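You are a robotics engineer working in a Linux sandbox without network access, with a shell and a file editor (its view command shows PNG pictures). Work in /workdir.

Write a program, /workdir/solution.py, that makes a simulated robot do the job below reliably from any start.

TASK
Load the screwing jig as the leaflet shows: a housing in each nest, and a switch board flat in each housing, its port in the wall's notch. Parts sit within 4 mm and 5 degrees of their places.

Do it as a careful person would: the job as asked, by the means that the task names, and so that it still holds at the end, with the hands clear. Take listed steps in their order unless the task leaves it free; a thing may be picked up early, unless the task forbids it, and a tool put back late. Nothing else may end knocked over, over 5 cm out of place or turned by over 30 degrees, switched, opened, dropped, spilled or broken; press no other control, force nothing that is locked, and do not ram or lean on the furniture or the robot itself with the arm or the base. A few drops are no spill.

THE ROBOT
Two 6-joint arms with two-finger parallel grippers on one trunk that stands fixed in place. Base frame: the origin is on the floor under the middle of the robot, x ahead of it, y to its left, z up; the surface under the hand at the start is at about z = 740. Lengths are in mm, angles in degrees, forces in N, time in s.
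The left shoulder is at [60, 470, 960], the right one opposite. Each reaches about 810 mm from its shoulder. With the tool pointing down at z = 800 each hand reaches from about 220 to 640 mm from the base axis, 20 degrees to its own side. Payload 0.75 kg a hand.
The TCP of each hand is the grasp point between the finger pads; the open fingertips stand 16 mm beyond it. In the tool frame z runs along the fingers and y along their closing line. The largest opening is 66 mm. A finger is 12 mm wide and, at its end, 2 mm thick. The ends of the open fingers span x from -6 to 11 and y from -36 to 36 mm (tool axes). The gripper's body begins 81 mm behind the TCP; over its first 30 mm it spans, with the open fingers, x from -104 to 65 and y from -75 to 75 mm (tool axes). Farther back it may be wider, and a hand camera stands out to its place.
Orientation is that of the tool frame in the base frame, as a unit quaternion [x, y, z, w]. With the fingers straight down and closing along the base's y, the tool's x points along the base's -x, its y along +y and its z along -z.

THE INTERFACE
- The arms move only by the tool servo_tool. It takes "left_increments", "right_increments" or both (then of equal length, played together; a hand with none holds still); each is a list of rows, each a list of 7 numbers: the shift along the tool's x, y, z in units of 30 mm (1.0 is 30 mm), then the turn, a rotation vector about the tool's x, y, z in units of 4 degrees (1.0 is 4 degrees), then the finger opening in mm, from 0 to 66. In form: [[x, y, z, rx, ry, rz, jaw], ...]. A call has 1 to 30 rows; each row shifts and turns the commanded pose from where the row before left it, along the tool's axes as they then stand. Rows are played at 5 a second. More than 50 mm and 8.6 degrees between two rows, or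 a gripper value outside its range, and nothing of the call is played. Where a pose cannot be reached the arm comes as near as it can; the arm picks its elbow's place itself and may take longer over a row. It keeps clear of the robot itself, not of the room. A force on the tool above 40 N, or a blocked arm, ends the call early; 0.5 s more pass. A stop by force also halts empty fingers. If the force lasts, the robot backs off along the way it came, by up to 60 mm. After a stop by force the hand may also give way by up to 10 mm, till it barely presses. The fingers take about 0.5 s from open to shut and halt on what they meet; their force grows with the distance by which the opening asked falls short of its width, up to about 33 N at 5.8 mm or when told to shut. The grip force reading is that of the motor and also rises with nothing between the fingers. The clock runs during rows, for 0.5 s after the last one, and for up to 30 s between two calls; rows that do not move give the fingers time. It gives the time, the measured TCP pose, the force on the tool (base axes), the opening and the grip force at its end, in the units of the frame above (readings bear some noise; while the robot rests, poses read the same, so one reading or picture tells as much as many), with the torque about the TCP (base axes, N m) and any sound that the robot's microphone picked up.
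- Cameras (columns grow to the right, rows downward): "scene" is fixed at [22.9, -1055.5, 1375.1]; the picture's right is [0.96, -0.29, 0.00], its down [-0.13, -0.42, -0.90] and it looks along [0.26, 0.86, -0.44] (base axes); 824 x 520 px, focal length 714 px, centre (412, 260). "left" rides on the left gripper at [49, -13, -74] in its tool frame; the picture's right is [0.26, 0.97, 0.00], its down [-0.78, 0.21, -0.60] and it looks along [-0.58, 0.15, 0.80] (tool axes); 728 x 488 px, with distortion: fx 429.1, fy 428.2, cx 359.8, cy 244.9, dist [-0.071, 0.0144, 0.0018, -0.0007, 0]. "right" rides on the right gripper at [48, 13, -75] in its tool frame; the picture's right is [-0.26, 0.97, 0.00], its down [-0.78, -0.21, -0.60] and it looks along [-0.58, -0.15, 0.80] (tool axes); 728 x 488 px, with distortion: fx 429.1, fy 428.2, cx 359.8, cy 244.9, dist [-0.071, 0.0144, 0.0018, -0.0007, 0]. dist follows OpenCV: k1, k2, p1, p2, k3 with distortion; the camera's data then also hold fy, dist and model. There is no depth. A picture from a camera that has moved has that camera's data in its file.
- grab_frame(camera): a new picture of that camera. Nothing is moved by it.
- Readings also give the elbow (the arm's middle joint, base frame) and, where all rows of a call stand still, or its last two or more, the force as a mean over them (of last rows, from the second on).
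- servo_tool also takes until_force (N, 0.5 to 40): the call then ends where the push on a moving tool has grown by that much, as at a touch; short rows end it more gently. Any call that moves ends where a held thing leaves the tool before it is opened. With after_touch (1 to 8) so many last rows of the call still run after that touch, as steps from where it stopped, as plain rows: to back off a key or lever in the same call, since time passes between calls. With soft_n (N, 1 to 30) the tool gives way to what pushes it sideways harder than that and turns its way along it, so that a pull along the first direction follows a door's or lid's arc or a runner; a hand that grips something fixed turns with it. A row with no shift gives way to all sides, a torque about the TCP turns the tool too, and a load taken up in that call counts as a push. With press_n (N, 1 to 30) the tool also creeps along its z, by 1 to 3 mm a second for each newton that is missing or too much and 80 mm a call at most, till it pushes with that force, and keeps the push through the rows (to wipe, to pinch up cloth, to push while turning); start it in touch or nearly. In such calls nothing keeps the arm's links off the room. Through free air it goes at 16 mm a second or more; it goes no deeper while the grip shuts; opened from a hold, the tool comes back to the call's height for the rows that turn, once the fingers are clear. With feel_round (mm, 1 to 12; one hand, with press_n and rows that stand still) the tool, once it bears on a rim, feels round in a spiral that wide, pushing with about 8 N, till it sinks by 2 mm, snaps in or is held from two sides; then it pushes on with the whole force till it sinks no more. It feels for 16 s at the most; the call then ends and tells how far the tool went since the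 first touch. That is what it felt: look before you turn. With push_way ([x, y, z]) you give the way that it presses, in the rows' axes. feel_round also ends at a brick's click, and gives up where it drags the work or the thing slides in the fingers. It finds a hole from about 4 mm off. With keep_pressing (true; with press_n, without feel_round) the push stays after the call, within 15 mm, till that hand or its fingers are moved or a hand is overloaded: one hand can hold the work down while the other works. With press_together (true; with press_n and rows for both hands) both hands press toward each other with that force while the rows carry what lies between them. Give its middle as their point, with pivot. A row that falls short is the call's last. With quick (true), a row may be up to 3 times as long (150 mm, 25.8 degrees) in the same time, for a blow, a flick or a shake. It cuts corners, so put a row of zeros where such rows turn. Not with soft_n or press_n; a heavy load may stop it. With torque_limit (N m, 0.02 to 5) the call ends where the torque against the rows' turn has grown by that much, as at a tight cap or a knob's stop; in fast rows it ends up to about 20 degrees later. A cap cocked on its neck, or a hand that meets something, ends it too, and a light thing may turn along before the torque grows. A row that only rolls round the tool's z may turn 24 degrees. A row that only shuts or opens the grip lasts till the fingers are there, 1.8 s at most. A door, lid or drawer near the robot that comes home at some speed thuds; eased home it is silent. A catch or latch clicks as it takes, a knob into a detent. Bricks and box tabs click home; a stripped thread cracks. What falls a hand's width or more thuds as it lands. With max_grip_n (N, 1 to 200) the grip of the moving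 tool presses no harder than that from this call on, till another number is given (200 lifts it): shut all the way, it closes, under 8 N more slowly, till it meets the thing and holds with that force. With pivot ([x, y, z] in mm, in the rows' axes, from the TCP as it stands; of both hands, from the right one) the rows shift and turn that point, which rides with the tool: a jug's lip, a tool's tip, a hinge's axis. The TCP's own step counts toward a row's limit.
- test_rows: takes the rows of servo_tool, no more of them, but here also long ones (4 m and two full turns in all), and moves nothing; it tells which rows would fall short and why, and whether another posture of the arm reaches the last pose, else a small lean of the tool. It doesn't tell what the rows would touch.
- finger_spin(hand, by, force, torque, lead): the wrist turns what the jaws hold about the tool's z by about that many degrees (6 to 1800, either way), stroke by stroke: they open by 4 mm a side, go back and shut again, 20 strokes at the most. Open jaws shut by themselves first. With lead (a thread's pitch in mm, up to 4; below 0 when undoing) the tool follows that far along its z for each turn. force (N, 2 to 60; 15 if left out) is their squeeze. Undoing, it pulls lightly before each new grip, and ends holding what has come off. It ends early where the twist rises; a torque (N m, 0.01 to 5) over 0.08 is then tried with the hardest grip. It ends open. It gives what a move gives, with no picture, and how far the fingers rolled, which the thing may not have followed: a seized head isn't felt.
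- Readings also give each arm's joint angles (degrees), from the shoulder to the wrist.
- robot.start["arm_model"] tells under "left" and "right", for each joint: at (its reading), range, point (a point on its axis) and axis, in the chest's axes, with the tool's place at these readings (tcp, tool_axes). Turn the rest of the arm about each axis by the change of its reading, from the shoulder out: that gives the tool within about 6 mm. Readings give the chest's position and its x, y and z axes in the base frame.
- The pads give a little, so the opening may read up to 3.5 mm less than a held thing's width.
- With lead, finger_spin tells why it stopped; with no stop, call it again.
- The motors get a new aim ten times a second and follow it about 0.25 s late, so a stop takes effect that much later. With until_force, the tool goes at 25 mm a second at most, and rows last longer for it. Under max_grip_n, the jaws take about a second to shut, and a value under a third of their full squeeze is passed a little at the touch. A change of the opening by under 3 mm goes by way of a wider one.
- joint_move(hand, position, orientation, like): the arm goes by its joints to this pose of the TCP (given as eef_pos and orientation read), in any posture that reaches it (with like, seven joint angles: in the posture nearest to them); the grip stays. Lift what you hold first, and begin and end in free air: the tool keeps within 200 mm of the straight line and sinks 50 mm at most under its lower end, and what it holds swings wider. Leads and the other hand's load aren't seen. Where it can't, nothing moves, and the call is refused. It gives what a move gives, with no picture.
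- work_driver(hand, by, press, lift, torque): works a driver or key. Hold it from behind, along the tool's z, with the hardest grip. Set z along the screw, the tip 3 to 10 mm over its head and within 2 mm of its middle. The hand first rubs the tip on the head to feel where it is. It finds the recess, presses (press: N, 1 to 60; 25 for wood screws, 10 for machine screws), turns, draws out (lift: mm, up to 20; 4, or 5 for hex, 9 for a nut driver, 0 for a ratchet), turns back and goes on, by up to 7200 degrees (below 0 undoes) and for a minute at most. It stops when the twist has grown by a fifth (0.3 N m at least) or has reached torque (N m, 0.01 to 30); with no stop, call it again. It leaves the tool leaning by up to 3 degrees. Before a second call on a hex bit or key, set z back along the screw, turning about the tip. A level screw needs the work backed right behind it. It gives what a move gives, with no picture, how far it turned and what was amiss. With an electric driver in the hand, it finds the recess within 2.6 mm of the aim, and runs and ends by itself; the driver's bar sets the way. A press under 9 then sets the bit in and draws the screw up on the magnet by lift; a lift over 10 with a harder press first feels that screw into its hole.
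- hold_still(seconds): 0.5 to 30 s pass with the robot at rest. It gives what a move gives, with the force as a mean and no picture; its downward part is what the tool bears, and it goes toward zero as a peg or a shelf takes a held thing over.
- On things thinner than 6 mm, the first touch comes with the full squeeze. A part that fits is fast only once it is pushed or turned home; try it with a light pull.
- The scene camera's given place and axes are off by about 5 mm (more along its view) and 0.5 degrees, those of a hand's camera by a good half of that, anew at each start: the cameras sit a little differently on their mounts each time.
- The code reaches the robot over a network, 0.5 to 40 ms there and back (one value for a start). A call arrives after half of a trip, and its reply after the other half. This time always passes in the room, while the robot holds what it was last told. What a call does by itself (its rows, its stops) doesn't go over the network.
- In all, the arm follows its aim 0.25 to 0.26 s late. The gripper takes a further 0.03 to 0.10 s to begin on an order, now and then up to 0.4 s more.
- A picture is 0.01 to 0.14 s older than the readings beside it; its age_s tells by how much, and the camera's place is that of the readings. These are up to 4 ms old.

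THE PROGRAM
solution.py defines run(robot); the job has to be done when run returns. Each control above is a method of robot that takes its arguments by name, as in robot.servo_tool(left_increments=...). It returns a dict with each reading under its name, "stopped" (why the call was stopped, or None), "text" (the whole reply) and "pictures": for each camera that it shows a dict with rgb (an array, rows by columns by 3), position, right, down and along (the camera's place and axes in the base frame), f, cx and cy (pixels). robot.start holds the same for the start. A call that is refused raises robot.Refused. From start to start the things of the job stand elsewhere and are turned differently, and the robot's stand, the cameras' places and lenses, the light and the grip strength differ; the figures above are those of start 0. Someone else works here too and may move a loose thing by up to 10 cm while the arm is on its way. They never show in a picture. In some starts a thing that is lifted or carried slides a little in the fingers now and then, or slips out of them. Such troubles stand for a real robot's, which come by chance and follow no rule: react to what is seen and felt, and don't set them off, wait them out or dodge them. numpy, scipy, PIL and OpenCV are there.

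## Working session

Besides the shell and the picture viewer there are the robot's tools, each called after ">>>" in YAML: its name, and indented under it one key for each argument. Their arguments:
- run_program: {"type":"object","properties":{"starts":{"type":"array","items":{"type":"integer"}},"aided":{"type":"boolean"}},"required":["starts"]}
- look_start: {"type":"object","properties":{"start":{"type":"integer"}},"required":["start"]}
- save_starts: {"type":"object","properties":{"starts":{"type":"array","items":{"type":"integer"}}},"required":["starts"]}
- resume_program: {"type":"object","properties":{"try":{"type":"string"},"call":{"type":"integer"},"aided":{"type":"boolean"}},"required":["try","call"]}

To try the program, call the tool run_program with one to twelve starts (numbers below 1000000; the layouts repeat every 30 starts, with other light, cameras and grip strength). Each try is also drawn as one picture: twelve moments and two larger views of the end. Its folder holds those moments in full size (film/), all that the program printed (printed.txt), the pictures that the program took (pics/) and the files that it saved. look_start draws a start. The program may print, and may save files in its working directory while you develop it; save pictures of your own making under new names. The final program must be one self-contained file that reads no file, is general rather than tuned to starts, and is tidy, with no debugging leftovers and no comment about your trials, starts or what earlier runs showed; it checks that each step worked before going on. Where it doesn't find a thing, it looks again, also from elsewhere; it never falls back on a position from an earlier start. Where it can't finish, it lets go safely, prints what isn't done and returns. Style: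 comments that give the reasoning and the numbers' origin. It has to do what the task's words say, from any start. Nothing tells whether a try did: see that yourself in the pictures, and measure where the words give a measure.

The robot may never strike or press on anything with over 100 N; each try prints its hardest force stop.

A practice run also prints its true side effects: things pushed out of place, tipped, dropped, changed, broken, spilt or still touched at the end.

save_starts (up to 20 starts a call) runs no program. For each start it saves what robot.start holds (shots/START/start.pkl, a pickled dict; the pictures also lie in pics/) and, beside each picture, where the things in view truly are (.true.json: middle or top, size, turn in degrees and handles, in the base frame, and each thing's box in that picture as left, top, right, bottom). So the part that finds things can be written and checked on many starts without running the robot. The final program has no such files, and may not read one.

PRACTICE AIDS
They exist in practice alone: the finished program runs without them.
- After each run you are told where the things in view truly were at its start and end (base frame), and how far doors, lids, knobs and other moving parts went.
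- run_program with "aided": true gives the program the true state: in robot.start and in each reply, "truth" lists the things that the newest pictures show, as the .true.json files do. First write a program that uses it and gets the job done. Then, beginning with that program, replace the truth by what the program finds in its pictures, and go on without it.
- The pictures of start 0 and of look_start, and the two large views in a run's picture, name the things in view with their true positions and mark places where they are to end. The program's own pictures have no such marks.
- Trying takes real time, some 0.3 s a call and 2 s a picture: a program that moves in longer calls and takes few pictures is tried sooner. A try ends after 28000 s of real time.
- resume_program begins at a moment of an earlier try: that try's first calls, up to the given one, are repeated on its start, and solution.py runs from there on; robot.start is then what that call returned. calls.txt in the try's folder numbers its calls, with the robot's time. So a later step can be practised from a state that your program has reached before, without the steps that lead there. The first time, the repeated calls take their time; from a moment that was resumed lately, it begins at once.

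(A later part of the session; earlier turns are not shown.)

```bash
cd /workdir && cat src/a_vision.py
```

```text
"""Load the screwing jig: a fan housing into each nest, then a switch board into each housing.

The arm's readings are several millimetres and degrees off, and a board has half a millimetre of room. So every
approach is measured by the hand's own camera: edge models of the parts are fitted to its pictures, and the
readings only serve to make the short moves that those measurements ask for.

Units are mm, degrees, N and s. Poses are 4 x 4 matrices, in the base frame unless said otherwise.
"""
import itertools

import cv2
import numpy as np
from numpy.linalg import inv, norm
from scipy.spatial import ConvexHull
from scipy.spatial.transform import Rotation

TABLE = 740.0  # height of the work surface, from the robot's description


# ---------------------------------------------------------------------------------------------------- geometry

def pose(x=0.0, y=0.0, z=0.0, yaw=0.0, pitch=0.0, roll=0.0):
    T = np.eye(4)
    T[:3, :3] = Rotation.from_euler("ZYX", [yaw, pitch, roll], degrees=True).as_matrix()
    T[:3, 3] = x, y, z
    return T


def twist(v):
    """The pose for a shift and a rotation vector, given as six numbers."""
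    T = np.eye(4)
    T[:3, :3] = Rotation.from_rotvec(v[3:], degrees=True).as_matrix()
    T[:3, 3] = v[:3]
    return T


def untwist(T):
    return np.r_[T[:3, 3], Rotation.from_matrix(T[:3, :3]).as_rotvec(degrees=True)]


def apply(T, points):
    """The points as moved by a pose, or by each of a stack of poses."""
    return np.asarray(points, float) @ np.swapaxes(T[..., :3, :3], -1, -2) + (T[:3, 3] if T.ndim == 2 else T[..., None, :3, 3])


def wrap(angle):
    return (angle + 180) % 360 - 180


def heading(T):
    """The turn about the vertical, taken from the y axis, which stays level when a tool is pitched."""
    return np.degrees(np.arctan2(-T[..., 0, 1], T[..., 1, 1]))


def tilt(T):
    return np.degrees(np.arccos(np.clip(T[2, 2], -1, 1)))


def apart(A, B):
    """The distance between two poses, seen from above."""
    return norm(A[:2, 3] - B[:2, 3])


def box(x0, x1, y0, y1, z0, z1):
    return np.array(list(itertools.product((x0, x1), (y0, y1), (z0, z1))), float)


def ring(x, y, z, radius, count, arc=None):
    a = np.radians(np.linspace(*arc, count) if arc else np.arange(count) * 360 / count)
    return np.c_[x + radius * np.cos(a), y + radius * np.sin(a), np.full(count, float(z))]


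# ------------------------------------------------------------------------------------------------- edge models

class Model:
    """A part as convex solids, whose silhouettes show in a picture, and as lines drawn on it.

    Each has a tone: weights for red, green and blue under which it is brighter than what lies around it. Only
    differences across an edge are used, so the colour and strength of the light hardly matter.
    """

    def __init__(self, spacing, grain):
        self.spacing = spacing  # between the points sampled along its edges
        self.grain = grain      # the cell size when it is searched for
        self.solids, self.edges, self.outlines = [], [], {}

    def solid(self, corners, tone, shows=True):
        hull = ConvexHull(corners)
        for i, triangle in enumerate(hull.simplices if shows else ()):
            for corner, j in enumerate(hull.neighbors[i]):
                n1, n2 = hull.equations[i, :3], hull.equations[j, :3]
                if j > i and n1 @ n2 < 0.9999:
                    a, b = corners[np.delete(triangle, corner)]
                    self.edges.append((a, b, n1, n2, corners.mean(0), tone, 0.0, len(self.solids)))
        self.solids.append((corners, np.unique(hull.equations.round(5), axis=0), tone))

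    def line(self, points, tone, width=0.0, closed=True, facing=(0, 0, 1)):
        """A step in tone, brighter to the left of its course; or, with a width, a bright ridge."""
        points, facing = np.asarray(points, float), np.asarray(facing, float)
        for a, b in zip(points, np.roll(points, -1, 0) if closed else points[1:]):
            self.edges.append((a, b, facing, facing, a + np.cross(facing, b - a), tone, width, -1))

    def finish(self):
        a, b, *traits = (np.array(column) for column in zip(*self.edges))
        length = norm(b - a, axis=1)
        count = np.maximum(1, np.round(length / self.spacing)).astype(int)
        edge = np.repeat(np.arange(len(a)), count)
        share = np.concatenate([(np.arange(n) + 0.5) / n for n in count])[:, None]
        self.points = a[edge] + share * (b - a)[edge]
        self.along = ((b - a) / length[:, None])[edge]
        self.n1, self.n2, inner, self.tone, self.width, self.owner = (trait[edge] for trait in traits)
        inward = inner - self.points
        inward -= self.along * (inward * self.along).sum(1)[:, None]
        self.inward = inward / norm(inward, axis=1)[:, None]
        return self

    def crossings(self, eye, points):
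        """For each solid, the share of the way from the eye to each point at which the sight line enters it."""
        for _, planes, tone in self.solids:
            height = planes[:, :3] @ eye + planes[:, 3] - 0.1
            rate = (points - eye) @ planes[:, :3].T
            share = -height / np.where(np.abs(rate) < 1e-9, 1e-9, rate)
            enter = np.where(rate < 0, share, 0).max(1)
            leave = np.where(rate >= 0, share, np.inf).min(1)
            yield np.where(enter < leave, enter, np.inf), tone

    def visible(self, eye):
        """The points that show as an edge: not hidden, and not standing before a solid of their own tone."""
        sight = eye - self.points
        far = norm(sight, axis=1)
        c1, c2 = (self.n1 * sight).sum(1) / far, (self.n2 * sight).sum(1) / far
        index = np.flatnonzero(np.where(self.owner < 0, c1 > 0.2, c1 * c2 < 0))
        owner, keep = self.owner[index], np.ones(len(index), bool)
        for k, (enter, tone) in enumerate(self.crossings(eye, self.points[index])):
            hidden = enter < 1 - 0.8 / far[index]
            merged = np.isfinite(enter) & (owner >= 0) & (self.tone[index] == tone).all(1)
            keep &= ~(hidden | merged) | (owner == k)
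        return index[keep]

    def outline(self, eye):
        """About a hundred visible step edges, each with the level direction that leads to its brighter side.

        Directions of view are rounded to 12 degrees, so that the result can be kept for later searches.
        """
        key = tuple(np.round(np.degrees([np.arctan2(eye[1], eye[0]), np.arctan2(eye[2], norm(eye[:2]))]) / 12))
        if key not in self.outlines:
            sight = pose(yaw=12 * key[0], pitch=-12 * key[1])[:3, 0]
            index = self.visible(sight * 100 * self.grain)
            index = index[self.width[index] == 0]
            index = index[np.linspace(0, len(index) - 1, min(len(index), 110)).astype(int)]
            along, inward = ((v[index] - np.outer(v[index, 2], sight / sight[2]))[:, :2]
                             for v in (self.along, self.inward))
            across = np.c_[-along[:, 1], along[:, 0]] / (norm(along, axis=1)[:, None] + 1e-9)
            self.outlines[key] = index, across * np.sign((across * inward).sum(1))[:, None]
        return self.outlines[key]


LILAC, CREAM, BROWN = (0, -0.7, 1), (0, 0.5, 0.5), (1, -1, 0)
LIGHT, DARK, BLACK = (0.33, 0.34, 0.33), (-0.33, -0.34, -0.33), (0, -1, 0)
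GREEN, METAL, BEIGE, AMBER, CHIP = (-0.7, 1, -0.3), (1, 0, 0), (1, 0, -0.3), (1, 0, -1), (0.5, -0.7, 0.2)

# The parts' measures below were taken photogrammetrically, from close hand-camera pictures all round each part.


def housing_model():
    """Origin in the middle of the drum's foot; the open handle runs along -x, with the notch in its -y wall."""
    m = Model(spacing=2.0, grain=4.0)
    half, top, end = 20.67, 38.0, -125.3
    m.solid(np.r_[ring(0, 0, top, 34.06, 48), ring(0, 0, 5.1, 32.8, 48), ring(0, 0, 0, 30.1, 48)], LILAC)
    m.solid(np.r_[ring(0, 0, 45.54, 34.06, 25, (-90, 90)), ring(0, 0, 36, 34.0, 25, (-90, 90))], LILAC)
    m.solid(np.r_[box(end, -25, -half, half, 30, 31.5), box(end, -25, -16.1, 16.1, 26.4, 30)], LILAC)
    m.solid(box(end, -28, half - 1.4, half, 31, top), LILAC)
    for x0, x1, z in ((end, -52.52, top), (-53.5, -42, 34.08), (-42.92, -28, top)):  # the wall with the notch
        m.solid(box(x0, x1, -half, 1.4 - half, 31, z), LILAC)
    m.solid(box(end, end + 1.4, -half, half, 31, top), LILAC)
    m.solid(box(-127.97, end + 1, -11.4, 11.4, 34, 37.56), LILAC)
    m.solid(box(-37.64, -31.42, 22.15, 26.45, 33.26, 39.48), CREAM)  # the two plugs
    m.solid(box(-38.57, -30.36, -26.55, -22.22, 33.24, 39.33), CREAM)
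    m.solid(np.r_[ring(0, 0, 51.76, 14.3, 24), ring(0, 0, top, 14.3, 24)], LIGHT, shows=False)  # the rotor's hub
    m.line(ring(0, 0, 51.76, 14.3, 32), LIGHT)
    m.line(ring(0, 0, top, 33.28, 12, (150, 210)), LIGHT, width=1.2, closed=False)
    for x in (-38.45, -68.47):  # the ribs before and behind the board's bay
        m.line([(x, -14, 35.92), (x, 13.5, 35.92)], LIGHT, width=1.2, closed=False)
    for x, y in ((-43.73, 1.44), (-63.14, -5.38)):  # the screw bosses
        m.line(ring(x, y, 32.93, 2.68, 10), LIGHT)
        m.line(ring(x, y, 32.93, 0.79, 8), DARK)
    return m.finish()


NESTS = [pose(46.0, y, 0) for y in (-90, 0, 90)]  # a housing's pose on the jig, from right to left
PLATE = 10.0                                      # the jig's thickness


def jig_model():
    """Origin in the middle of the plate's top; a nest is four posts round the drum and a saddle for the handle."""
    m = Model(spacing=3.0, grain=5.0)
    m.solid(box(-92.68, 92.68, -138.61, 138.61, -9.6, 0), BROWN)
    post = [(r, s, z) for s in (-10, 10)
            for r, z in ((33.88, 0), (39.75, 0), (39.75, 13), (36.86, 13), (33.88, 9.17))]
    ear = np.array([(x, y, z) for x in (-107.62, -93.87)
                    for y, z in ((21.3, 21.3), (27.41, 21.3), (27.41, 33.47), (24.47, 33.47), (21.3, 29.36))])
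    for nest in NESTS:
        for yaw in (45, 135, 225, 315):
            m.solid(apply(nest @ pose(yaw=yaw), post), CREAM)
        for part in (box(-107.62, -93.87, -27.41, 27.41, 0, 22.27), ear, ear * (1, -1, 1)):
            m.solid(apply(nest, part), CREAM)
    for x, y in itertools.product((-87.06, 87.06), (-133.05, 133.05)):  # the screws
        m.line(ring(x, y, 0.3, 3.22, 8), CREAM)
    return m.finish()


def board_model():
    """Origin in the middle of the board's top; the port is at its -y edge, as it is to lie in the housing."""
    m = Model(spacing=1.0, grain=1.2)
    m.solid(box(-13.75, 13.75, -15.7, 15.7, -0.55, 0), GREEN)
    m.solid(box(-10.63, -1.16, 9.32, 15.0, 0, 5.03), BEIGE)  # the wide socket
    m.solid(box(-13.04, -5.53, -15.65, -10.01, 0, 5.03), BEIGE)  # the narrow one
    m.solid(np.r_[box(1.92, 10.02, -18.49, -10.37, 2.11, 2.36), box(4.03, 7.91, -18.49, -10.37, 0, 4.47)], METAL)
    m.solid(box(-1.29, 7.15, -6.52, -3.51, 0, 2.06), AMBER)
    for chip in ((3.71, 8.97, 6.86, 13.56, 0, 1.22), (2.62, 6.06, -0.91, 2.7, 0, 1.87),
                 (-12.13, -8.34, 0.99, 6.74, 0, 1.11)):
        m.solid(box(*chip), CHIP)
    for x, y in ((9.76, 2.9), (-9.78, -3.99)):  # the gilded screw holes
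        m.line(ring(x, y, 0.02, 2.4, 14), METAL)
        m.line(ring(x, y, 0.02, 1.13, 8), DARK)
    return m.finish()


def leaflet_model():
    """Origin in the middle of its lower edge: an A3 card that leans back by 27 degrees, told by its dark prints."""
    m = Model(spacing=8.0, grain=8.0)
    card = pose(pitch=27)
    m.solid(apply(card, box(0, 2, -210, 210, 0, 297)), CREAM)
    for corners in (((-23, 12), (-23, 116), (-176, 116), (-176, 12)), ((185, 50), (153, 118), (14, 84), (47, 13)),
                    ((193, 192), (168, 238), (74, 209), (97, 162))):
        m.line(apply(card, [(0, y, z) for y, z in corners[::-1]]), BLACK, facing=-card[:3, 0])
    m.solid(box(110, 193, -150, 150, 0, 150), CREAM, shows=False)  # its prop
    return m.finish()


def finger_section(z, opening, side):
    """The corners of a finger at height z of the tool frame. It tapers evenly to its tip at z = 16."""
    back = (16 - z) / 40
    return np.array([(x, side * (opening / 2 + y), z) for x in (-1.3 - 13.8 * back, 8.7 + 8.1 * back)
                     for y in (3.7 * back, 1.8 + 17.0 * back)])


def finger_model(opening):
    m = Model(spacing=1.5, grain=2.5)
    for side in (-1, 1):
        m.solid(np.r_[finger_section(16, opening, side), finger_section(-14, opening, side)], BLACK)
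    m.edges = [edge for edge in m.edges if max(edge[0][2], edge[1][2]) > 0]  # the cut at the back isn't real
    return m.finish()


HOUSING, JIG, BOARD, LEAFLET = housing_model(), jig_model(), board_model(), leaflet_model()


# ------------------------------------------------------------------------------------------------------ seeing

def sample(image, uv):
    uv = np.clip(uv, -50, 2000).astype(np.float32)
    return cv2.remap(image, uv[..., 0], uv[..., 1], cv2.INTER_LINEAR, borderValue=(np.nan,) * 3)


class Fit:
    """A model's pose in a picture, with the number of its edge points in view and the share that agree."""

    def __init__(self, T, count=0, share=0.0, spread=None):
        self.pose, self.count, self.share, self.spread = T, count, share, spread


class Shot:
    """A picture together with the pose of its camera."""

    def __init__(self, picture, camera):
        self.image = cv2.GaussianBlur(picture["rgb"].astype(np.float32), (0, 0), 0.7)
        self.focal = np.array([picture["f"], picture.get("fy", picture["f"])])
        self.centre = np.array([picture["cx"], picture["cy"]])
        self.lens = picture.get("dist", np.zeros(5))
        self.camera = camera

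    def project(self, points):
        local = (points - self.camera[:3, 3]) @ self.camera[:3, :3]
        depth = np.maximum(local[..., 2], 5.0)
        x, y = local[..., 0] / depth, local[..., 1] / depth
        k1, k2, p1, p2, k3 = self.lens
        r2 = np.minimum(x * x + y * y, 2.0)
        k = 1 + r2 * (k1 + r2 * (k2 + r2 * k3))
        u = x * k + 2 * p1 * x * y + p2 * (r2 + 2 * x * x)
        v = y * k + 2 * p2 * x * y + p1 * (r2 + 2 * y * y)
        return np.stack([u, v], -1) * self.focal + self.centre

    def shows(self, points):
        return np.isfinite(sample(self.image, self.project(np.asarray(points, float))[None])[0, :, 0])

    def hide(self, points):
        """Blank out the convex thing with these corners, so that its edges aren't taken for a part's."""
        mask = np.zeros(self.image.shape[:2], np.uint8)
        cv2.fillConvexPoly(mask, cv2.convexHull(self.project(points).astype(np.int32)), 1)
        self.image[cv2.dilate(mask, np.ones((7, 7))) > 0] = np.nan

    def edges(self, model, T, reach, others):
        """Seek the model's visible edges, up to reach pixels to either side of where T puts them.

        Gives their points on the model and in the picture, and the direction, distance and strength of each find.
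        """
        eye = self.camera[:3, 3]
        index = model.visible(apply(inv(T), eye))
        points = apply(T, model.points[index])
        clear = self.shows(points)
        for other, where in others:
            for enter, _ in other.crossings(apply(inv(where), eye), apply(inv(where), points)):
                clear &= enter > 0.995
        index, points = index[clear], points[clear]
        if len(index) < 12:
            return None
        uv = self.project(points)
        along, inward = (10 * (self.project(points + 0.1 * v[index] @ T[:3, :3].T) - uv)
                         for v in (model.along, model.inward))
        normal = np.c_[-along[:, 1], along[:, 0]] / norm(along, axis=1)[:, None]
        scale = (inward * normal).sum(1)
        normal *= np.sign(scale)[:, None]

        steps = np.arange(-reach - 0.5, reach + 0.6, 0.5)
        width = model.width[index]
        gap = np.where(width > 0, np.clip(0.5 * width * np.abs(scale) + 1, 1.5, 6), 1.0)
        inner, middle, outer = (
            (sample(self.image, uv[:, None] + (steps + side * gap[:, None])[..., None] * normal[:, None])
             * model.tone[index][:, None]).sum(2) for side in (1, 0, -1))
        ridge = middle - (inner + outer) / 2 - np.abs(inner - outer) / 4
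        contrast = np.nan_to_num(np.where(width[:, None] > 0, ridge, inner - outer))
        core = contrast[:, 1:-1]
        peak = (core >= contrast[:, :-2]) & (core > contrast[:, 2:]) & (core > 4)  # 4 is above the grain
        merit = peak * np.sqrt(np.abs(core)) * np.exp(-(steps[1:-1] / reach) ** 2)
        best = merit.argmax(1) + 1
        low, top, high = (contrast[np.arange(len(index)), best + k] for k in (-1, 0, 1))
        offset = steps[best] + 0.25 * np.clip((high - low) / np.maximum(2 * top - low - high, 1e-3), -1, 1)
        return model.points[index], uv, normal, offset, np.clip(top / 20, 0, 1) * (merit.max(1) > 0)

    def track(self, model, start, doubt=(15, 15, 15, 5, 5, 8), others=()):
        """Fit the model from a guess that may be off by doubt (shifts and turns in the model's own axes).

        The search narrows from the model's grain to two pixels; finds that disagree with the rest lose weight.
        Others are models, each with its pose, that may stand in the way.
        """
        far = norm(start[:3, 3] - self.camera[:3, 3])
        first = np.clip(2 * model.grain * self.focal[0] / far, 4, 20)
        prior = np.diag(4 / np.square(doubt, dtype=float))
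        T = start
        for reach in np.round(np.r_[first, np.geomspace(first, 2, 5), 2]):
            found = self.edges(model, T, reach, others)
            if found is None:
                return Fit(start)
            points, uv, normal, offset, strength = found
            J = np.stack([100 * ((self.project(apply(T @ twist(0.01 * e), points)) - uv) * normal).sum(1)
                          for e in np.eye(6)], 1)
            gone, step = untwist(inv(start) @ T), np.zeros(6)
            for scale in np.geomspace(reach, max(0.5, reach / 6), 6):
                weighted = J.T * strength / (1 + ((offset - J @ step) / scale) ** 2) ** 2
                step = np.linalg.solve(weighted @ J + prior, weighted @ offset - prior @ gone)
            T = T @ twist(step)
        within = max(1, 0.4 * self.focal[0] / far)  # a pixel, or from close by the 0.4 mm that the models are good for
        agree = (np.abs(offset - J @ step) < within) & (strength > 0.3)
        return Fit(T, len(points), agree.mean(), np.sqrt(np.diag(inv(weighted @ J + prior))))

    def scan(self, model, centre, radius, yaws, count):
        """The most likely poses of a part that stands level, at the height of centre and within radius of it.

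        The picture is redrawn as seen from above, once for each height on the part. Then a pose's score is
        a sum of shifted copies of these layers: the contrast across each edge point, capped so that a few strong
        edges don't outweigh many fitting ones.
        """
        cell, eye = model.grain, self.camera[:3, 3]
        plain = np.where(np.isnan(self.image), np.nanmedian(self.image[::8, ::8], axis=(0, 1)), self.image)
        soft = cv2.GaussianBlur(plain, (0, 0), 0.4 * cell * self.focal[0] / norm(centre - eye))
        n, margin = int(radius / cell), int(norm(model.points[:, :2], axis=1).max() / cell) + 3
        ticks = np.arange(-n - margin, n + margin + 1) * cell
        grid = centre + np.stack(np.meshgrid(ticks, ticks, [0], indexing="ij"), -1)[:, :, 0]
        kinds, kind = np.unique(np.c_[np.round(model.points[:, 2] / cell), model.tone], axis=0, return_inverse=True)
        views = {level: sample(soft, self.project(grid + (0, 0, level * cell))) for level in set(kinds[:, 0])}
        layers = np.array([views[level] @ tone for level, *tone in kinds], np.float32)
        shifted = np.lib.stride_tricks.sliding_window_view(layers, (2 * n + 1,) * 2, axis=(1, 2))
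        scores = []
        for yaw in yaws:
            turn = pose(yaw=yaw)[:3, :3]
            index, across = model.outline((eye - centre) @ turn)
            inner, outer = (np.round((model.points[index, :2] / cell + side * across) @ turn[:2, :2].T).astype(int)
                            + margin for side in (1.1, -1.1))
            contrast = shifted[(kind[index], *inner.T)] - shifted[(kind[index], *outer.T)]
            scores.append(np.nansum(np.clip(contrast, -12, 18), axis=0) / len(index))
        best, turn = np.max(scores, 0), np.argmax(scores, 0)
        i, j = np.indices(best.shape)
        for _ in range(count):
            a, b = np.unravel_index(best.argmax(), best.shape)
            if best[a, b] < 2.5:
                return
            yield pose(*(centre + ((a - n) * cell, (b - n) * cell, 0)), yaws[turn[a, b]])
            best[np.hypot(i - a, j - b) < 6] = 0
```

```bash
cd /workdir && cat src/b_arm.py
```

```text
# -------------------------------------------------------------------------------------------------------- arms

class Setback(Exception):
    """A step didn't work; the job goes on from a new look."""


# Friction lets the command of waist, shoulder and elbow run ahead by about these angles before the joint follows
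# (read off by moving each to and fro). The wrist's joints have next to none.
PLAY = np.radians([0.24, 0.50, 0.33])
STRETCH = 590.0  # of the 606 from shoulder to wrist; the rest is left for corrections
TIP = np.array([3.7, 0.0, 16.0])  # the middle between the fingertips, in the tool frame


def hand_pose(x, y, z, yaw=0.0, lean=0.0):
    """The tool's pose with its fingertips at a point: camera looking along yaw, wrist leaning back by lean."""
    return pose(x, y, z, yaw, 180 - lean) @ pose(*-TIP)


def raised(T, by):
    return pose(z=by) @ T


class Arm:
    """One arm. Its pose is the reading, corrected by the tilt and height error that its camera last showed."""

    def __init__(self, robot, side):
        self.robot, self.side = robot, side
        model = robot.start["arm_model"][side]
        joints = np.array(model["point"])
        self.shoulder = joints[1] + robot.start["chest position"]
        self.hand_length = norm(np.array(model["tcp"]) - joints[5])
        self.askew, self.sunk = np.eye(3), 0.0
        self.note(robot.start)
        self.aim = self.read.copy()  # the commanded pose, which the rows of the next call start from
        self.slack = np.zeros(3)     # where each big joint's command stands within its play
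        self.jaw = self.opening
        picture = robot.start["pictures"][side]
        camera = pose(*picture["position"])
        camera[:3, :3] = Rotation.from_matrix(np.c_[picture["right"], picture["down"], picture["along"]]).as_matrix()
        self.mount, self.mount_share = inv(self.read) @ camera, 0.0
        self.calibrate(picture)

    def note(self, reply):
        self.read = pose(*reply[self.side + "_eef_pos"])
        self.read[:3, :3] = Rotation.from_quat(reply[self.side + "_orientation"]).as_matrix()
        self.elbow = np.array(reply[self.side + "_elbow"])
        self.opening = reply[self.side + "_gripper_width"]

    @property
    def pose(self):
        T = raised(self.read, -self.sunk)
        T[:3, :3] = self.askew @ T[:3, :3]
        return T

    def reading_for(self, T):
        T = raised(T, self.sunk)
        T[..., :3, :3] = self.askew.T @ T[..., :3, :3]
        return T

    def level(self, T, height):
        """Correct the pose by a thing seen at T that is known to stand level at this height.

        Gives the change, to be applied to whatever else was seen in that picture.
        """
        before = self.pose
        turn = Rotation.align_vectors([(0, 0, 1)], [T[:3, 2]])[0].as_matrix()
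        self.askew = turn @ self.askew
        self.sunk += (before[:3, 3] + turn @ (T[:3, 3] - before[:3, 3]))[2] - height
        return self.pose @ inv(before)

    # --- camera

    def calibrate(self, picture):
        """The camera sits a few millimetres off its given place; the fingers in its picture show where."""
        shot, fingers = Shot(picture, self.mount), finger_model(self.opening)
        fit = Fit(np.eye(4))
        for _ in range(2):
            fit = shot.track(fingers, fit.pose, doubt=(3, 3, 4, 0.2, 0.2, 0.2))
        if fit.share > self.mount_share:
            self.mount, self.mount_share = inv(fit.pose) @ self.mount, fit.share

    def shoot(self):
        picture = self.robot.grab_frame(camera=self.side)["pictures"][self.side]
        if self.mount_share < 0.9 and self.opening > 60:
            self.calibrate(picture)
        tool = self.pose
        shot = Shot(picture, tool @ self.mount)
        for side in (-1, 1):
            shot.hide(apply(tool, np.vstack([finger_section(z, self.opening, side) for z in range(16, -65, -8)])))
        return shot

    # --- reach

    def wrist(self, T):
        """The wrist's centre as seen from the shoulder, for a reading or a stack of them."""
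        return T[..., :3, 3] - self.hand_length * T[..., :3, 2] - self.shoulder

    def bearings(self, T):
        """The waist's angle, and the hand's turn against it (the last joint, which ends at 175 degrees)."""
        wrist = self.wrist(T)
        waist = np.degrees(np.arctan2(wrist[..., 1], wrist[..., 0]))
        return waist, wrap(heading(T) - waist)

    def strain(self, T):
        """A cost for working at these poses: zero in mid-range, infinite out of reach."""
        T = self.reading_for(T)
        stretch = norm(self.wrist(T), axis=-1)
        able = (stretch < STRETCH) & (stretch > 200) & (np.abs(self.bearings(T)[1]) < 160)
        return np.where(able, np.maximum(stretch - STRETCH + 25, 0) / 8, np.inf)

    def within_reach(self, T):
        """The reading, drawn level toward the shoulder where the arm would be fully stretched."""
        wrist = self.wrist(T)
        most = np.sqrt((STRETCH + 10) ** 2 - wrist[2] ** 2)
        return pose(*wrist[:2] * min(0, most / norm(wrist[:2]) - 1)) @ T

    def between(self, A, B, step=25.0, turn=6.0):
        """Poses on the straight way from A to B, turning the way round that the last joint allows."""
        swing = np.sum(self.bearings(B)) - np.sum(self.bearings(A))
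        rest = Rotation.from_matrix(A[:3, :3].T @ (pose(yaw=-swing) @ B)[:3, :3]).as_rotvec(degrees=True)
        count = int(max(norm(B[:3, 3] - A[:3, 3]) / step, (abs(swing) + norm(rest)) / turn)) + 1
        share = np.arange(1, count + 1)[:, None] / count
        way = np.tile(np.eye(4), (count, 1, 1))
        way[:, :3, :3] = (Rotation.from_rotvec(share * (0, 0, swing), degrees=True) * Rotation.from_matrix(A[:3, :3])
                          * Rotation.from_rotvec(share * rest, degrees=True)).as_matrix()
        way[:, :3, 3] = A[:3, 3] + share * (B[:3, 3] - A[:3, 3])
        return way

    # --- motion

    def big_joints(self):
        """Per radian of waist, shoulder and elbow: the wrist's shift, and the tool's shift and turn."""
        wrist = self.wrist(self.read)
        across = np.cross((0, 0, 1), wrist) / norm(wrist[:2])
        axes = np.array([(0, 0, 1), across, across])
        pivots = np.array([self.shoulder, self.shoulder, self.elbow])
        return (np.cross(axes, wrist + self.shoulder - pivots).T,
                np.c_[np.cross(axes, self.read[:3, 3] - pivots), np.degrees(axes)].T)

    def play(self, aims, **options):
        """Command these readings, one a row. A call that is stopped is a setback."""
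        for first in range(0, len(aims), 30):
            way = np.array([self.aim, *aims[first:first + 30]])
            rows = [[*(untwist(inv(a) @ b) / (30, 30, 30, 4, 4, 4)).tolist(), float(self.jaw)]
                    for a, b in zip(way, way[1:])]
            reply = self.robot.servo_tool(**{self.side + "_increments": rows}, **options)
            self.note(reply)
            self.aim = way[-1]
            for step in np.linalg.solve(self.big_joints()[0], np.diff(self.wrist(way), axis=0).T).T:
                self.slack = np.clip(self.slack + step, -PLAY, PLAY)
            if reply["stopped"]:
                self.aim = self.read.copy()
                raise Setback(f"the {self.side} arm was stopped: {reply['stopped']}")

    def move(self, *goals, step=25.0, turn=6.0):
        """Go through these poses in straight lines; friction leaves the tool some millimetres off."""
        aims = [self.aim]
        for goal in goals:
            way = self.between(aims[-1], self.within_reach(self.reading_for(goal)), step, turn)
            aims += [self.within_reach(T) for T in way]
        self.play(aims[1:])

    def nudge(self, goal, step=8.0):
        """Add to the command what the tool lacks of the goal, after taking up the play of joints that reverse."""
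        goal = self.reading_for(goal)
        to_wrist, to_tool = self.big_joints()
        need = np.linalg.solve(to_wrist, self.wrist(goal) - self.wrist(self.read))
        share = np.clip(need / np.radians(0.08), -1, 1)  # a joint that is all but there is left alone
        lead = to_tool @ (np.abs(share) * (np.sign(need) * PLAY - self.slack))
        ready = twist(np.r_[0, 0, 0, lead[3:]]) @ self.aim
        ready[:3, 3] = self.aim[:3, 3] + lead[:3]
        aim = goal @ inv(self.read) @ ready
        aim[:3, 3] = ready[:3, 3] + goal[:3, 3] - self.read[:3, 3]
        self.play([ready, *self.between(ready, aim, step, 3.0)])

    def settle(self, goal, near=1.0, tries=5):
        """Nudge until the fingertips are that near the goal; gives whether they got there.

        It gives up once the command leads by 14 mm, about 20 N: then something is in the way.
        """
        for _ in range(tries):
            self.nudge(goal)
            off = untwist(inv(goal) @ self.pose)
            if norm(off[:3]) < near and norm(off[3:]) < near:
                return True
            if norm(self.aim[:3, 3] - self.read[:3, 3]) > 14:
                break
        return False

    def grip(self, opening, **options):
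        self.jaw = opening
        self.play([self.aim] * 2, **options)
```

```bash
cd /workdir && cat src/c_job.py
```

```text
# --------------------------------------------------------------------------------------------------- obstacles

STAND = Model(spacing=100.0, grain=10.0)  # the bench that the arms are mounted on, as it shows in the pictures
STAND.solid(box(0, 195, -780, 780, 0, 92), DARK, shows=False)


class Thing:
    def __init__(self, model, T):
        self.model, self.pose = model, T


class Relief:
    """The height of the bench and of the things on it, in cells of 4 mm, with each thing widened by a margin."""

    CELL, CORNER = 4.0, np.array([0.0, -800.0])

    def __init__(self, things, margin):
        heights = np.full((250, 400), TABLE, np.float32)
        for thing in [Thing(STAND, pose(z=TABLE)), *things]:
            for corners, planes, _ in thing.model.solids:
                corners, planes = apply(thing.pose, corners), planes @ inv(thing.pose)
                mask = np.zeros(heights.shape, np.uint8)
                cv2.fillConvexPoly(mask, cv2.convexHull(self.cells(corners)[:, ::-1].astype(np.int32)), 1)
                cells = np.nonzero(mask)
                roof = planes[planes[:, 2] > 0.3]
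                top = (-(np.transpose(cells) * self.CELL + self.CORNER) @ roof[:, :2].T - roof[:, 3]) / roof[:, 2]
                heights[cells] = np.maximum(heights[cells], top.min(1, initial=corners[:, 2].max()))
        size = 2 * round(margin / self.CELL) + 1
        self.heights = cv2.dilate(heights, cv2.getStructuringElement(cv2.MORPH_ELLIPSE, (size, size)))

    def cells(self, points):
        return np.clip(np.round((points[..., :2] - self.CORNER) / self.CELL), 0, (249, 399)).astype(int)

    def headroom(self, T, points):
        """How far the points stay above everything, for a pose or for each of a stack of poses."""
        points = apply(T, points)
        cells = self.cells(points)
        return (points[..., 2] - self.heights[cells[..., 0], cells[..., 1]]).min(-1)


def hand_points(opening):
    """Points on the underside of the gripper: the fingers, the body as it is described, and the camera."""
    fingers = [finger_section(z, opening, side) for z in (16, 6, -4, -20, -40, -60) for side in (-1, 1)]
    body = [(x, y, -81) for x in np.linspace(-104, 65, 9) for y in np.linspace(-75, 75, 8)]
    return np.vstack([*fingers, body, box(35, 70, -30, 30, -62, -62)])


HOUSING_POINTS = np.vstack([ring(0, 0, 0, 33, 16), ring(0, 0, 0, 18, 8), ring(0, 0, 30, 39, 4),
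                            [(x, y, 26) for x in np.linspace(-128, -40, 9) for y in (-20, 0, 20)]])

# Grips across a housing's handle, behind the notch, with the fingertips as low as the handle's underside. A lean
# about the closing line adds reach; the camera may look toward the drum or, turned about, away from it.
HANDLE_OPENING = 60.0
GRIP_CHOICES = list(itertools.product((-65, -56, -78), (0, 180), (0, 10, 20, 30, -10, -20)))
GRIPS = np.array([hand_pose(x, 0, 26, yaw, lean) for x, yaw, lean in GRIP_CHOICES])
GRIP_COSTS = np.array([abs(x + 65) / 4 + yaw / 60 + abs(lean) / 10 for x, yaw, lean in GRIP_CHOICES])
FORWARD = np.array([yaw == 0 for _, yaw, _ in GRIP_CHOICES])


# --------------------------------------------------------------------------------------------------------- job

class Job:
    def __init__(self, robot):
        self.left, self.right = Arm(robot, "left"), Arm(robot, "right")
        self.jig = self.leaflet = None
        self.housings, self.boards = [], []

    def things(self, but=None):
        return [t for t in (self.jig, self.leaflet, *self.housings, *self.boards) if t and t is not but]

    def nest(self, k):
        return self.jig.pose @ NESTS[k]

    # --- looking

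    def candidates(self, shot, model, centre, radius, yaws, count=2, others=()):
        """The well-fitting poses of a part near centre, best first."""
        fits = [shot.track(model, T, others=others) for T in shot.scan(model, centre, radius, yaws, count)]
        good = [f for f in fits if f.share > 0.6 and f.count > 90 and tilt(f.pose) < 20
                and abs(f.pose[2, 3] - centre[2]) < 30]
        return sorted(good, key=lambda f: -f.share)

    def refind(self, shot, thing, radius=30, others=()):
        fit = shot.track(thing.model, thing.pose, others=others)
        if fit.share > 0.75 and fit.count > 90:
            return fit
        yaws = heading(thing.pose) + np.arange(-8, 9, 4)
        return next(iter(self.candidates(shot, thing.model, thing.pose[:3, 3], radius, yaws, 1, others)), None)

    def tiles(self, shot, height, near=None, radius=400):
        """The centres of the squares of 200 mm on the bench that the picture shows something of."""
        for x, y in itertools.product((330, 530, 730), range(-600, 601, 200)):
            centre = np.array([x, y, height], float)
            if near is not None and np.abs(centre - near)[:2].max() > radius + 100:
                continue
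            if shot.shows(centre + box(-70, 70, -70, 70, 0, 0)).any() and norm(centre - shot.camera[:3, 3]) < 650:
                yield centre

    def see_jig(self, arm, shot, others=()):
        """Find the jig, or find it again, and level the arm by it."""
        others = [(h.model, h.pose) for h in self.housings] if not others else others
        if self.jig:
            fit = self.refind(shot, self.jig, 35, others)
        else:
            # One nest further on, two thirds of the jig still fit; so the best fit is taken, and only a good one.
            fits = [f for centre in self.tiles(shot, TABLE + PLATE)
                    for f in self.candidates(shot, JIG, centre, 110, np.arange(-180, 180, 4), 2, others)]
            fit = max((f for f in fits if f.share > 0.72 and f.count > 500), key=lambda f: f.share, default=None)
        if fit is None or fit.spread[3:].max() > 0.5:
            return False
        change = arm.level(fit.pose, TABLE + PLATE)
        shot.camera = change @ shot.camera
        self.jig = Thing(JIG, change @ fit.pose)
        return True

    def see_leaflet(self, shot):
        fits = [f for centre in self.tiles(shot, TABLE)
                for f in self.candidates(shot, LEAFLET, centre, 110, np.arange(-60, 61, 4), 1)]
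        if fits:
            self.leaflet = Thing(LEAFLET, max(fits, key=lambda f: f.share).pose)

    def see_housings(self, arm, shot, levelled, near=None, radius=400):
        """Bring the list of housings up to date with a picture; gives those that it shows."""
        fits = [f for centre in self.tiles(shot, TABLE + 3, near, radius)
                for f in self.candidates(shot, HOUSING, centre, 110, np.arange(0, 360, 6), 3)]
        # A drum alone fits at any turn, so enough of the handle has to show.
        fits = sorted((f for f in fits if f.spread[5] < 0.5 and f.count > 140), key=lambda f: -f.share * f.count)
        change = np.eye(4)
        if fits and not levelled and tilt(fits[0].pose) < 8 and not (self.jig and self.on_jig(fits[0].pose)):
            change = arm.level(fits[0].pose, TABLE)
            shot.camera = change @ shot.camera
        seen = []
        for T in (change @ f.pose for f in fits):
            if all(apart(T, h.pose) > 55 for h in seen):  # two drums can't be nearer than 68 mm
                seen.append(Thing(HOUSING, T))
        self.housings = seen + [old for old in self.housings if all(apart(old.pose, h.pose) > 55 for h in seen)]
        return seen

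    def look(self, arm, near=None, radius=400):
        shot = arm.shoot()
        seen = self.see_housings(arm, shot, self.see_jig(arm, shot), near, radius)
        return shot, seen

    def on_jig(self, T):
        return (np.abs((inv(self.jig.pose) @ T)[:2, 3]) < (110, 155)).all()

    def survey(self):
        """Look the bench over from 290 mm up, above the leaflet's top, until everything is found."""
        views = [(self.right, 260, -130, 10), (self.left, 260, 180, 0), (self.right, 370, -60, 10),
                 (self.left, 390, 220, 0), (self.right, 240, -10, 25), (self.left, 240, 330, 0),
                 (self.right, 300, -280, 0), (self.left, 470, 300, 0), (self.right, 430, -200, 0),
                 (self.left, 300, 90, -30), (self.right, 300, -200, 50), (self.left, 300, 350, -50)]
        for arm, x, y, yaw in views:
            self.park(self.left if arm is self.right else self.right, near=(x, y))
            arm.jaw = 66
            arm.move(raised(arm.pose, max(0, TABLE + 200 - arm.pose[2, 3])), hand_pose(x, y, TABLE + 270, yaw), step=40)
            shot, _ = self.look(arm)
            if not self.leaflet:
                self.see_leaflet(shot)
            if self.jig and self.leaflet and len(self.housings) >= 3:
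                return

    # --- getting about

    def park(self, arm, near=None):
        """Take an arm to its own side, unless it is well away from where the other is needed."""
        rest = hand_pose(300, arm.shoulder[1] * 0.9, TABLE + 230)
        if apart(arm.pose, rest) > 50 and (near is None or norm(arm.pose[:2, 3] - near) < 330):
            arm.move(raised(arm.pose, max(0, TABLE + 130 - arm.pose[2, 3])))
            self.travel(arm, rest)

    def travel(self, arm, goal, load=None, load_points=None, margin=20.0, room=18.0):
        """Go to a pose over whatever is in the way, but no higher than need be: what slips shouldn't fall far.

        The straight way is weighed against detours over the open middle of the bench, with the turn made on
        either leg. Near both ends the hand may be lower than elsewhere, as it rises and sinks on the spot.
        """
        start = arm.pose
        points = hand_points(max(arm.jaw, arm.opening))
        if load:
            points = np.r_[points, apply(inv(start) @ load.pose, load_points)]
        relief = Relief(self.things(but=load), margin)
        height = min(start[2, 3], goal[2, 3])
        A, B = (raised(T, height - T[2, 3]) for T in (start, goal))
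        routes = [[A, B]]
        for share, x, turned in itertools.product((0, 0.5, 1), (300, 360, 420), (A, B)):
            via = turned.copy()
            via[:2, 3] = x, A[1, 3] + share * (B[1, 3] - A[1, 3])
            if np.isfinite(arm.strain(via)):
                routes.append([A, via, B])
        best = None
        for route in routes:
            way = np.vstack([[A], *(arm.between(a, b, 12, 6) for a, b in zip(route, route[1:]))])
            lift = max(0, room - relief.headroom(way, points).min())
            cost = 5 * lift + norm(np.diff(way[:, :3, 3], axis=0), axis=1).sum()
            if best is None or cost < best[0]:
                best = cost, [raised(T, lift) for T in route]
        route = best[1]
        floor = route[0][2, 3]
        route = [raised(T, max(0, z - floor)) for T, z in zip(route, np.linspace(start[2, 3], goal[2, 3], len(route)))]
        arm.move(*route, goal, step=20 if load else 35, turn=5 if load else 8)

    def views_round(self, arm, where, height):
        """Poses from which the camera sees the surroundings of a point, below and between the fingers."""
        facing = np.degrees(np.arctan2(*(where - arm.shoulder)[1::-1])) / 2
        for back, aside, yaw in ((60, 0, 0), (140, 0, 0), (0, 70, 0), (0, -70, 0), (80, 0, 70), (80, 0, -70)):
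            spot = apply(pose(*where, facing + yaw), (-back, aside, height))
            yield hand_pose(max(spot[0], 230), spot[1], spot[2], facing + yaw)

    def let_go(self, arm, opening):
        """Leave the hand open and clear above the bench; what it still holds is first lowered until it touches."""
        if arm.jaw == 0 and arm.opening > 3:
            try:
                way = arm.between(arm.aim, raised(arm.aim, TABLE + 16 - arm.pose[2, 3]), step=3)
                arm.play(way, until_force=12)
            except Setback:
                pass
        arm.grip(opening)
        arm.move(raised(arm.pose, max(0, TABLE + 125 - arm.pose[2, 3])), step=15)

    # --- housings

    def grip_costs(self, arm, relief, T):
        """The cost of each grip on a housing that stands at T (or at each of a stack of poses)."""
        tools = T[..., None, :, :] @ GRIPS
        clear = relief.headroom(tools, hand_points(HANDLE_OPENING)) > 1
        return np.where(clear, GRIP_COSTS + np.maximum(arm.strain(tools), arm.strain(raised(tools, 45))), np.inf)

    def plan(self, housing, k):
        """Which arm takes the housing with which grip, and where it sets it down.

        Only the right arm reaches all nests. What it can't bring there is first set down within its reach.
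        """
        relief = Relief(self.things(but=housing), 4)
        into_nest = np.where(FORWARD, self.right.strain(raised(self.nest(k) @ GRIPS, 30)), np.inf)
        direct = self.grip_costs(self.right, relief, housing.pose) + into_nest
        if np.isfinite(direct).any():
            return self.right, GRIPS[direct.argmin()], self.nest(k)
        spots = np.array([pose(x, y, TABLE, yaw) for x in range(250, 471, 20) for y in range(-100, 221, 16)
                          for yaw in range(0, 360, 20)])
        wide = Relief(self.things(but=housing), 12)
        spots = spots[wide.headroom(spots, HOUSING_POINTS) > -0.5]
        onward = (self.grip_costs(self.right, wide, spots) + into_nest).min(1)
        spots, onward = spots[np.isfinite(onward)], onward[np.isfinite(onward)]
        roomy = Relief(self.things(but=housing), 28).headroom(spots, HOUSING_POINTS) > -0.5
        onward += (np.abs(wrap(heading(spots) - heading(housing.pose))) / 60 + 2 * ~roomy
                   + norm(spots[:, :2, 3] - housing.pose[:2, 3], axis=1) / 100)
        options = []
        for arm in (self.left, self.right):
            cost = self.grip_costs(arm, relief, housing.pose) + self.grip_costs(arm, wide, spots) + onward[:, None]
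            if np.isfinite(cost).any():
                spot, grip = np.unravel_index(cost.argmin(), cost.shape)
                options.append((cost.min(), (arm, GRIPS[grip], spots[spot])))
        if not options:
            raise Setback("no grip reaches a housing")
        return min(options, key=lambda option: option[0])[1]

    def seated(self, housing, k):
        off = untwist(inv(self.nest(k)) @ housing.pose)
        return norm(off[:3]) < 3 and norm(off[3:]) < 3

    def pick_housing(self, arm, housing, grip):
        """Come down on the handle in two looks; gives the housing as it sits in the hand."""
        for hover in (25, 0):
            if hover:
                arm.move(raised(housing.pose @ grip, hover + 8))
            if not arm.settle(raised(housing.pose @ grip, hover), near=2.0 if hover else 1.5) and not hover:
                raise Setback("the fingers didn't get down beside the handle")
            shot = arm.shoot()
            fit = self.refind(shot, housing, 15)
            if fit is None:
                raise Setback("the housing isn't where it was")
            housing.pose = fit.pose
        if norm(untwist(inv(housing.pose @ grip) @ arm.pose)[:3]) > 2.5:
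            arm.settle(housing.pose @ grip, near=1.5)
        held = inv(arm.pose) @ housing.pose
        arm.grip(0)
        if not 35 < arm.opening < 44:  # the handle is 41 mm wide, and the pads give
            raise Setback("the handle isn't between the fingers")
        return held

    def see_held(self, arm, shot, thing, held):
        """Measure anew how a thing sits in the hand, as it may have slid."""
        thing.pose = arm.pose @ held
        fit = shot.track(thing.model, thing.pose, doubt=(4, 2, 4, 3, 6, 3))
        if fit.share < 0.6:
            fit = self.refind(shot, thing, 15)
        if fit is None:
            raise Setback("the part isn't in the hand")
        thing.pose = fit.pose
        return inv(arm.pose) @ fit.pose

    def carry_housing(self, arm, housing, held, goal):
        """Set the housing down at goal, which is measured from the jig anew on the way down."""
        on_jig = inv(self.jig.pose) @ goal
        arm.move(raised(arm.pose, 25), step=10)
        held = self.see_held(arm, arm.shoot(), housing, held)
        self.travel(arm, raised(goal, 36) @ inv(held), housing, HOUSING_POINTS)
        for hover in (30, 16, 0):
            shot = arm.shoot()
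            held = self.see_held(arm, shot, housing, held)
            self.see_jig(arm, shot)
            goal = self.jig.pose @ on_jig
            if hover:
                arm.settle(raised(goal, hover) @ inv(held), near=1.2)
        arm.settle(raised(goal, 7) @ inv(held), near=1.2, tries=2)
        for _ in range(2):
            arm.nudge(raised(goal, -1.5) @ inv(held), step=3)
        housing.pose = arm.pose @ held
        arm.grip(HANDLE_OPENING)
        arm.move(raised(arm.pose, 30), raised(arm.pose, 70), step=15)

    def seek_housing(self, arm, where):
        """A housing has left its place. It won't be far, so look round there before searching the whole bench."""
        for view in self.views_round(arm, where, 190):
            self.travel(arm, view)
            self.look(arm, where, 160)
            if len(self.housings) >= 3:
                return
        self.survey()

    def load_housing(self, k):
        seen, watcher = [], None
        for _ in range(24):
            if any(self.seated(h, k) for h in self.housings):
                return
            loose = [h for h in self.housings if not any(self.seated(h, n) for n in range(3))]
            if not loose:
                self.survey()
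                continue
            housing = min(loose, key=lambda h: apart(h.pose, self.jig.pose))
            arm, grip, goal = self.plan(housing, k)
            above = raised(housing.pose @ grip, 80)
            off = untwist(inv(above) @ arm.pose)
            try:
                if watcher is arm and housing in seen and norm(off[:2]) < 30 and norm(off[3:]) < 25:
                    self.carry_housing(arm, housing, self.pick_housing(arm, housing, grip), goal)
                else:
                    self.park(self.left if arm is self.right else self.right)
                    arm.jaw = HANDLE_OPENING
                    self.travel(arm, above)
            except Setback as setback:
                print(f"Housing {k + 1}: {setback}.")
                self.let_go(arm, HANDLE_OPENING)
            watcher, seen = arm, self.look(arm, housing.pose[:3, 3], 100)[1]
            if housing in self.housings:  # not replaced by a new sighting
                self.housings.remove(housing)
                if len(self.housings) < 3:
                    self.seek_housing(arm, housing.pose[:3, 3])


def run(robot):
    job = Job(robot)
    job.survey()
    for k in range(3):
        job.load_housing(k)
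```

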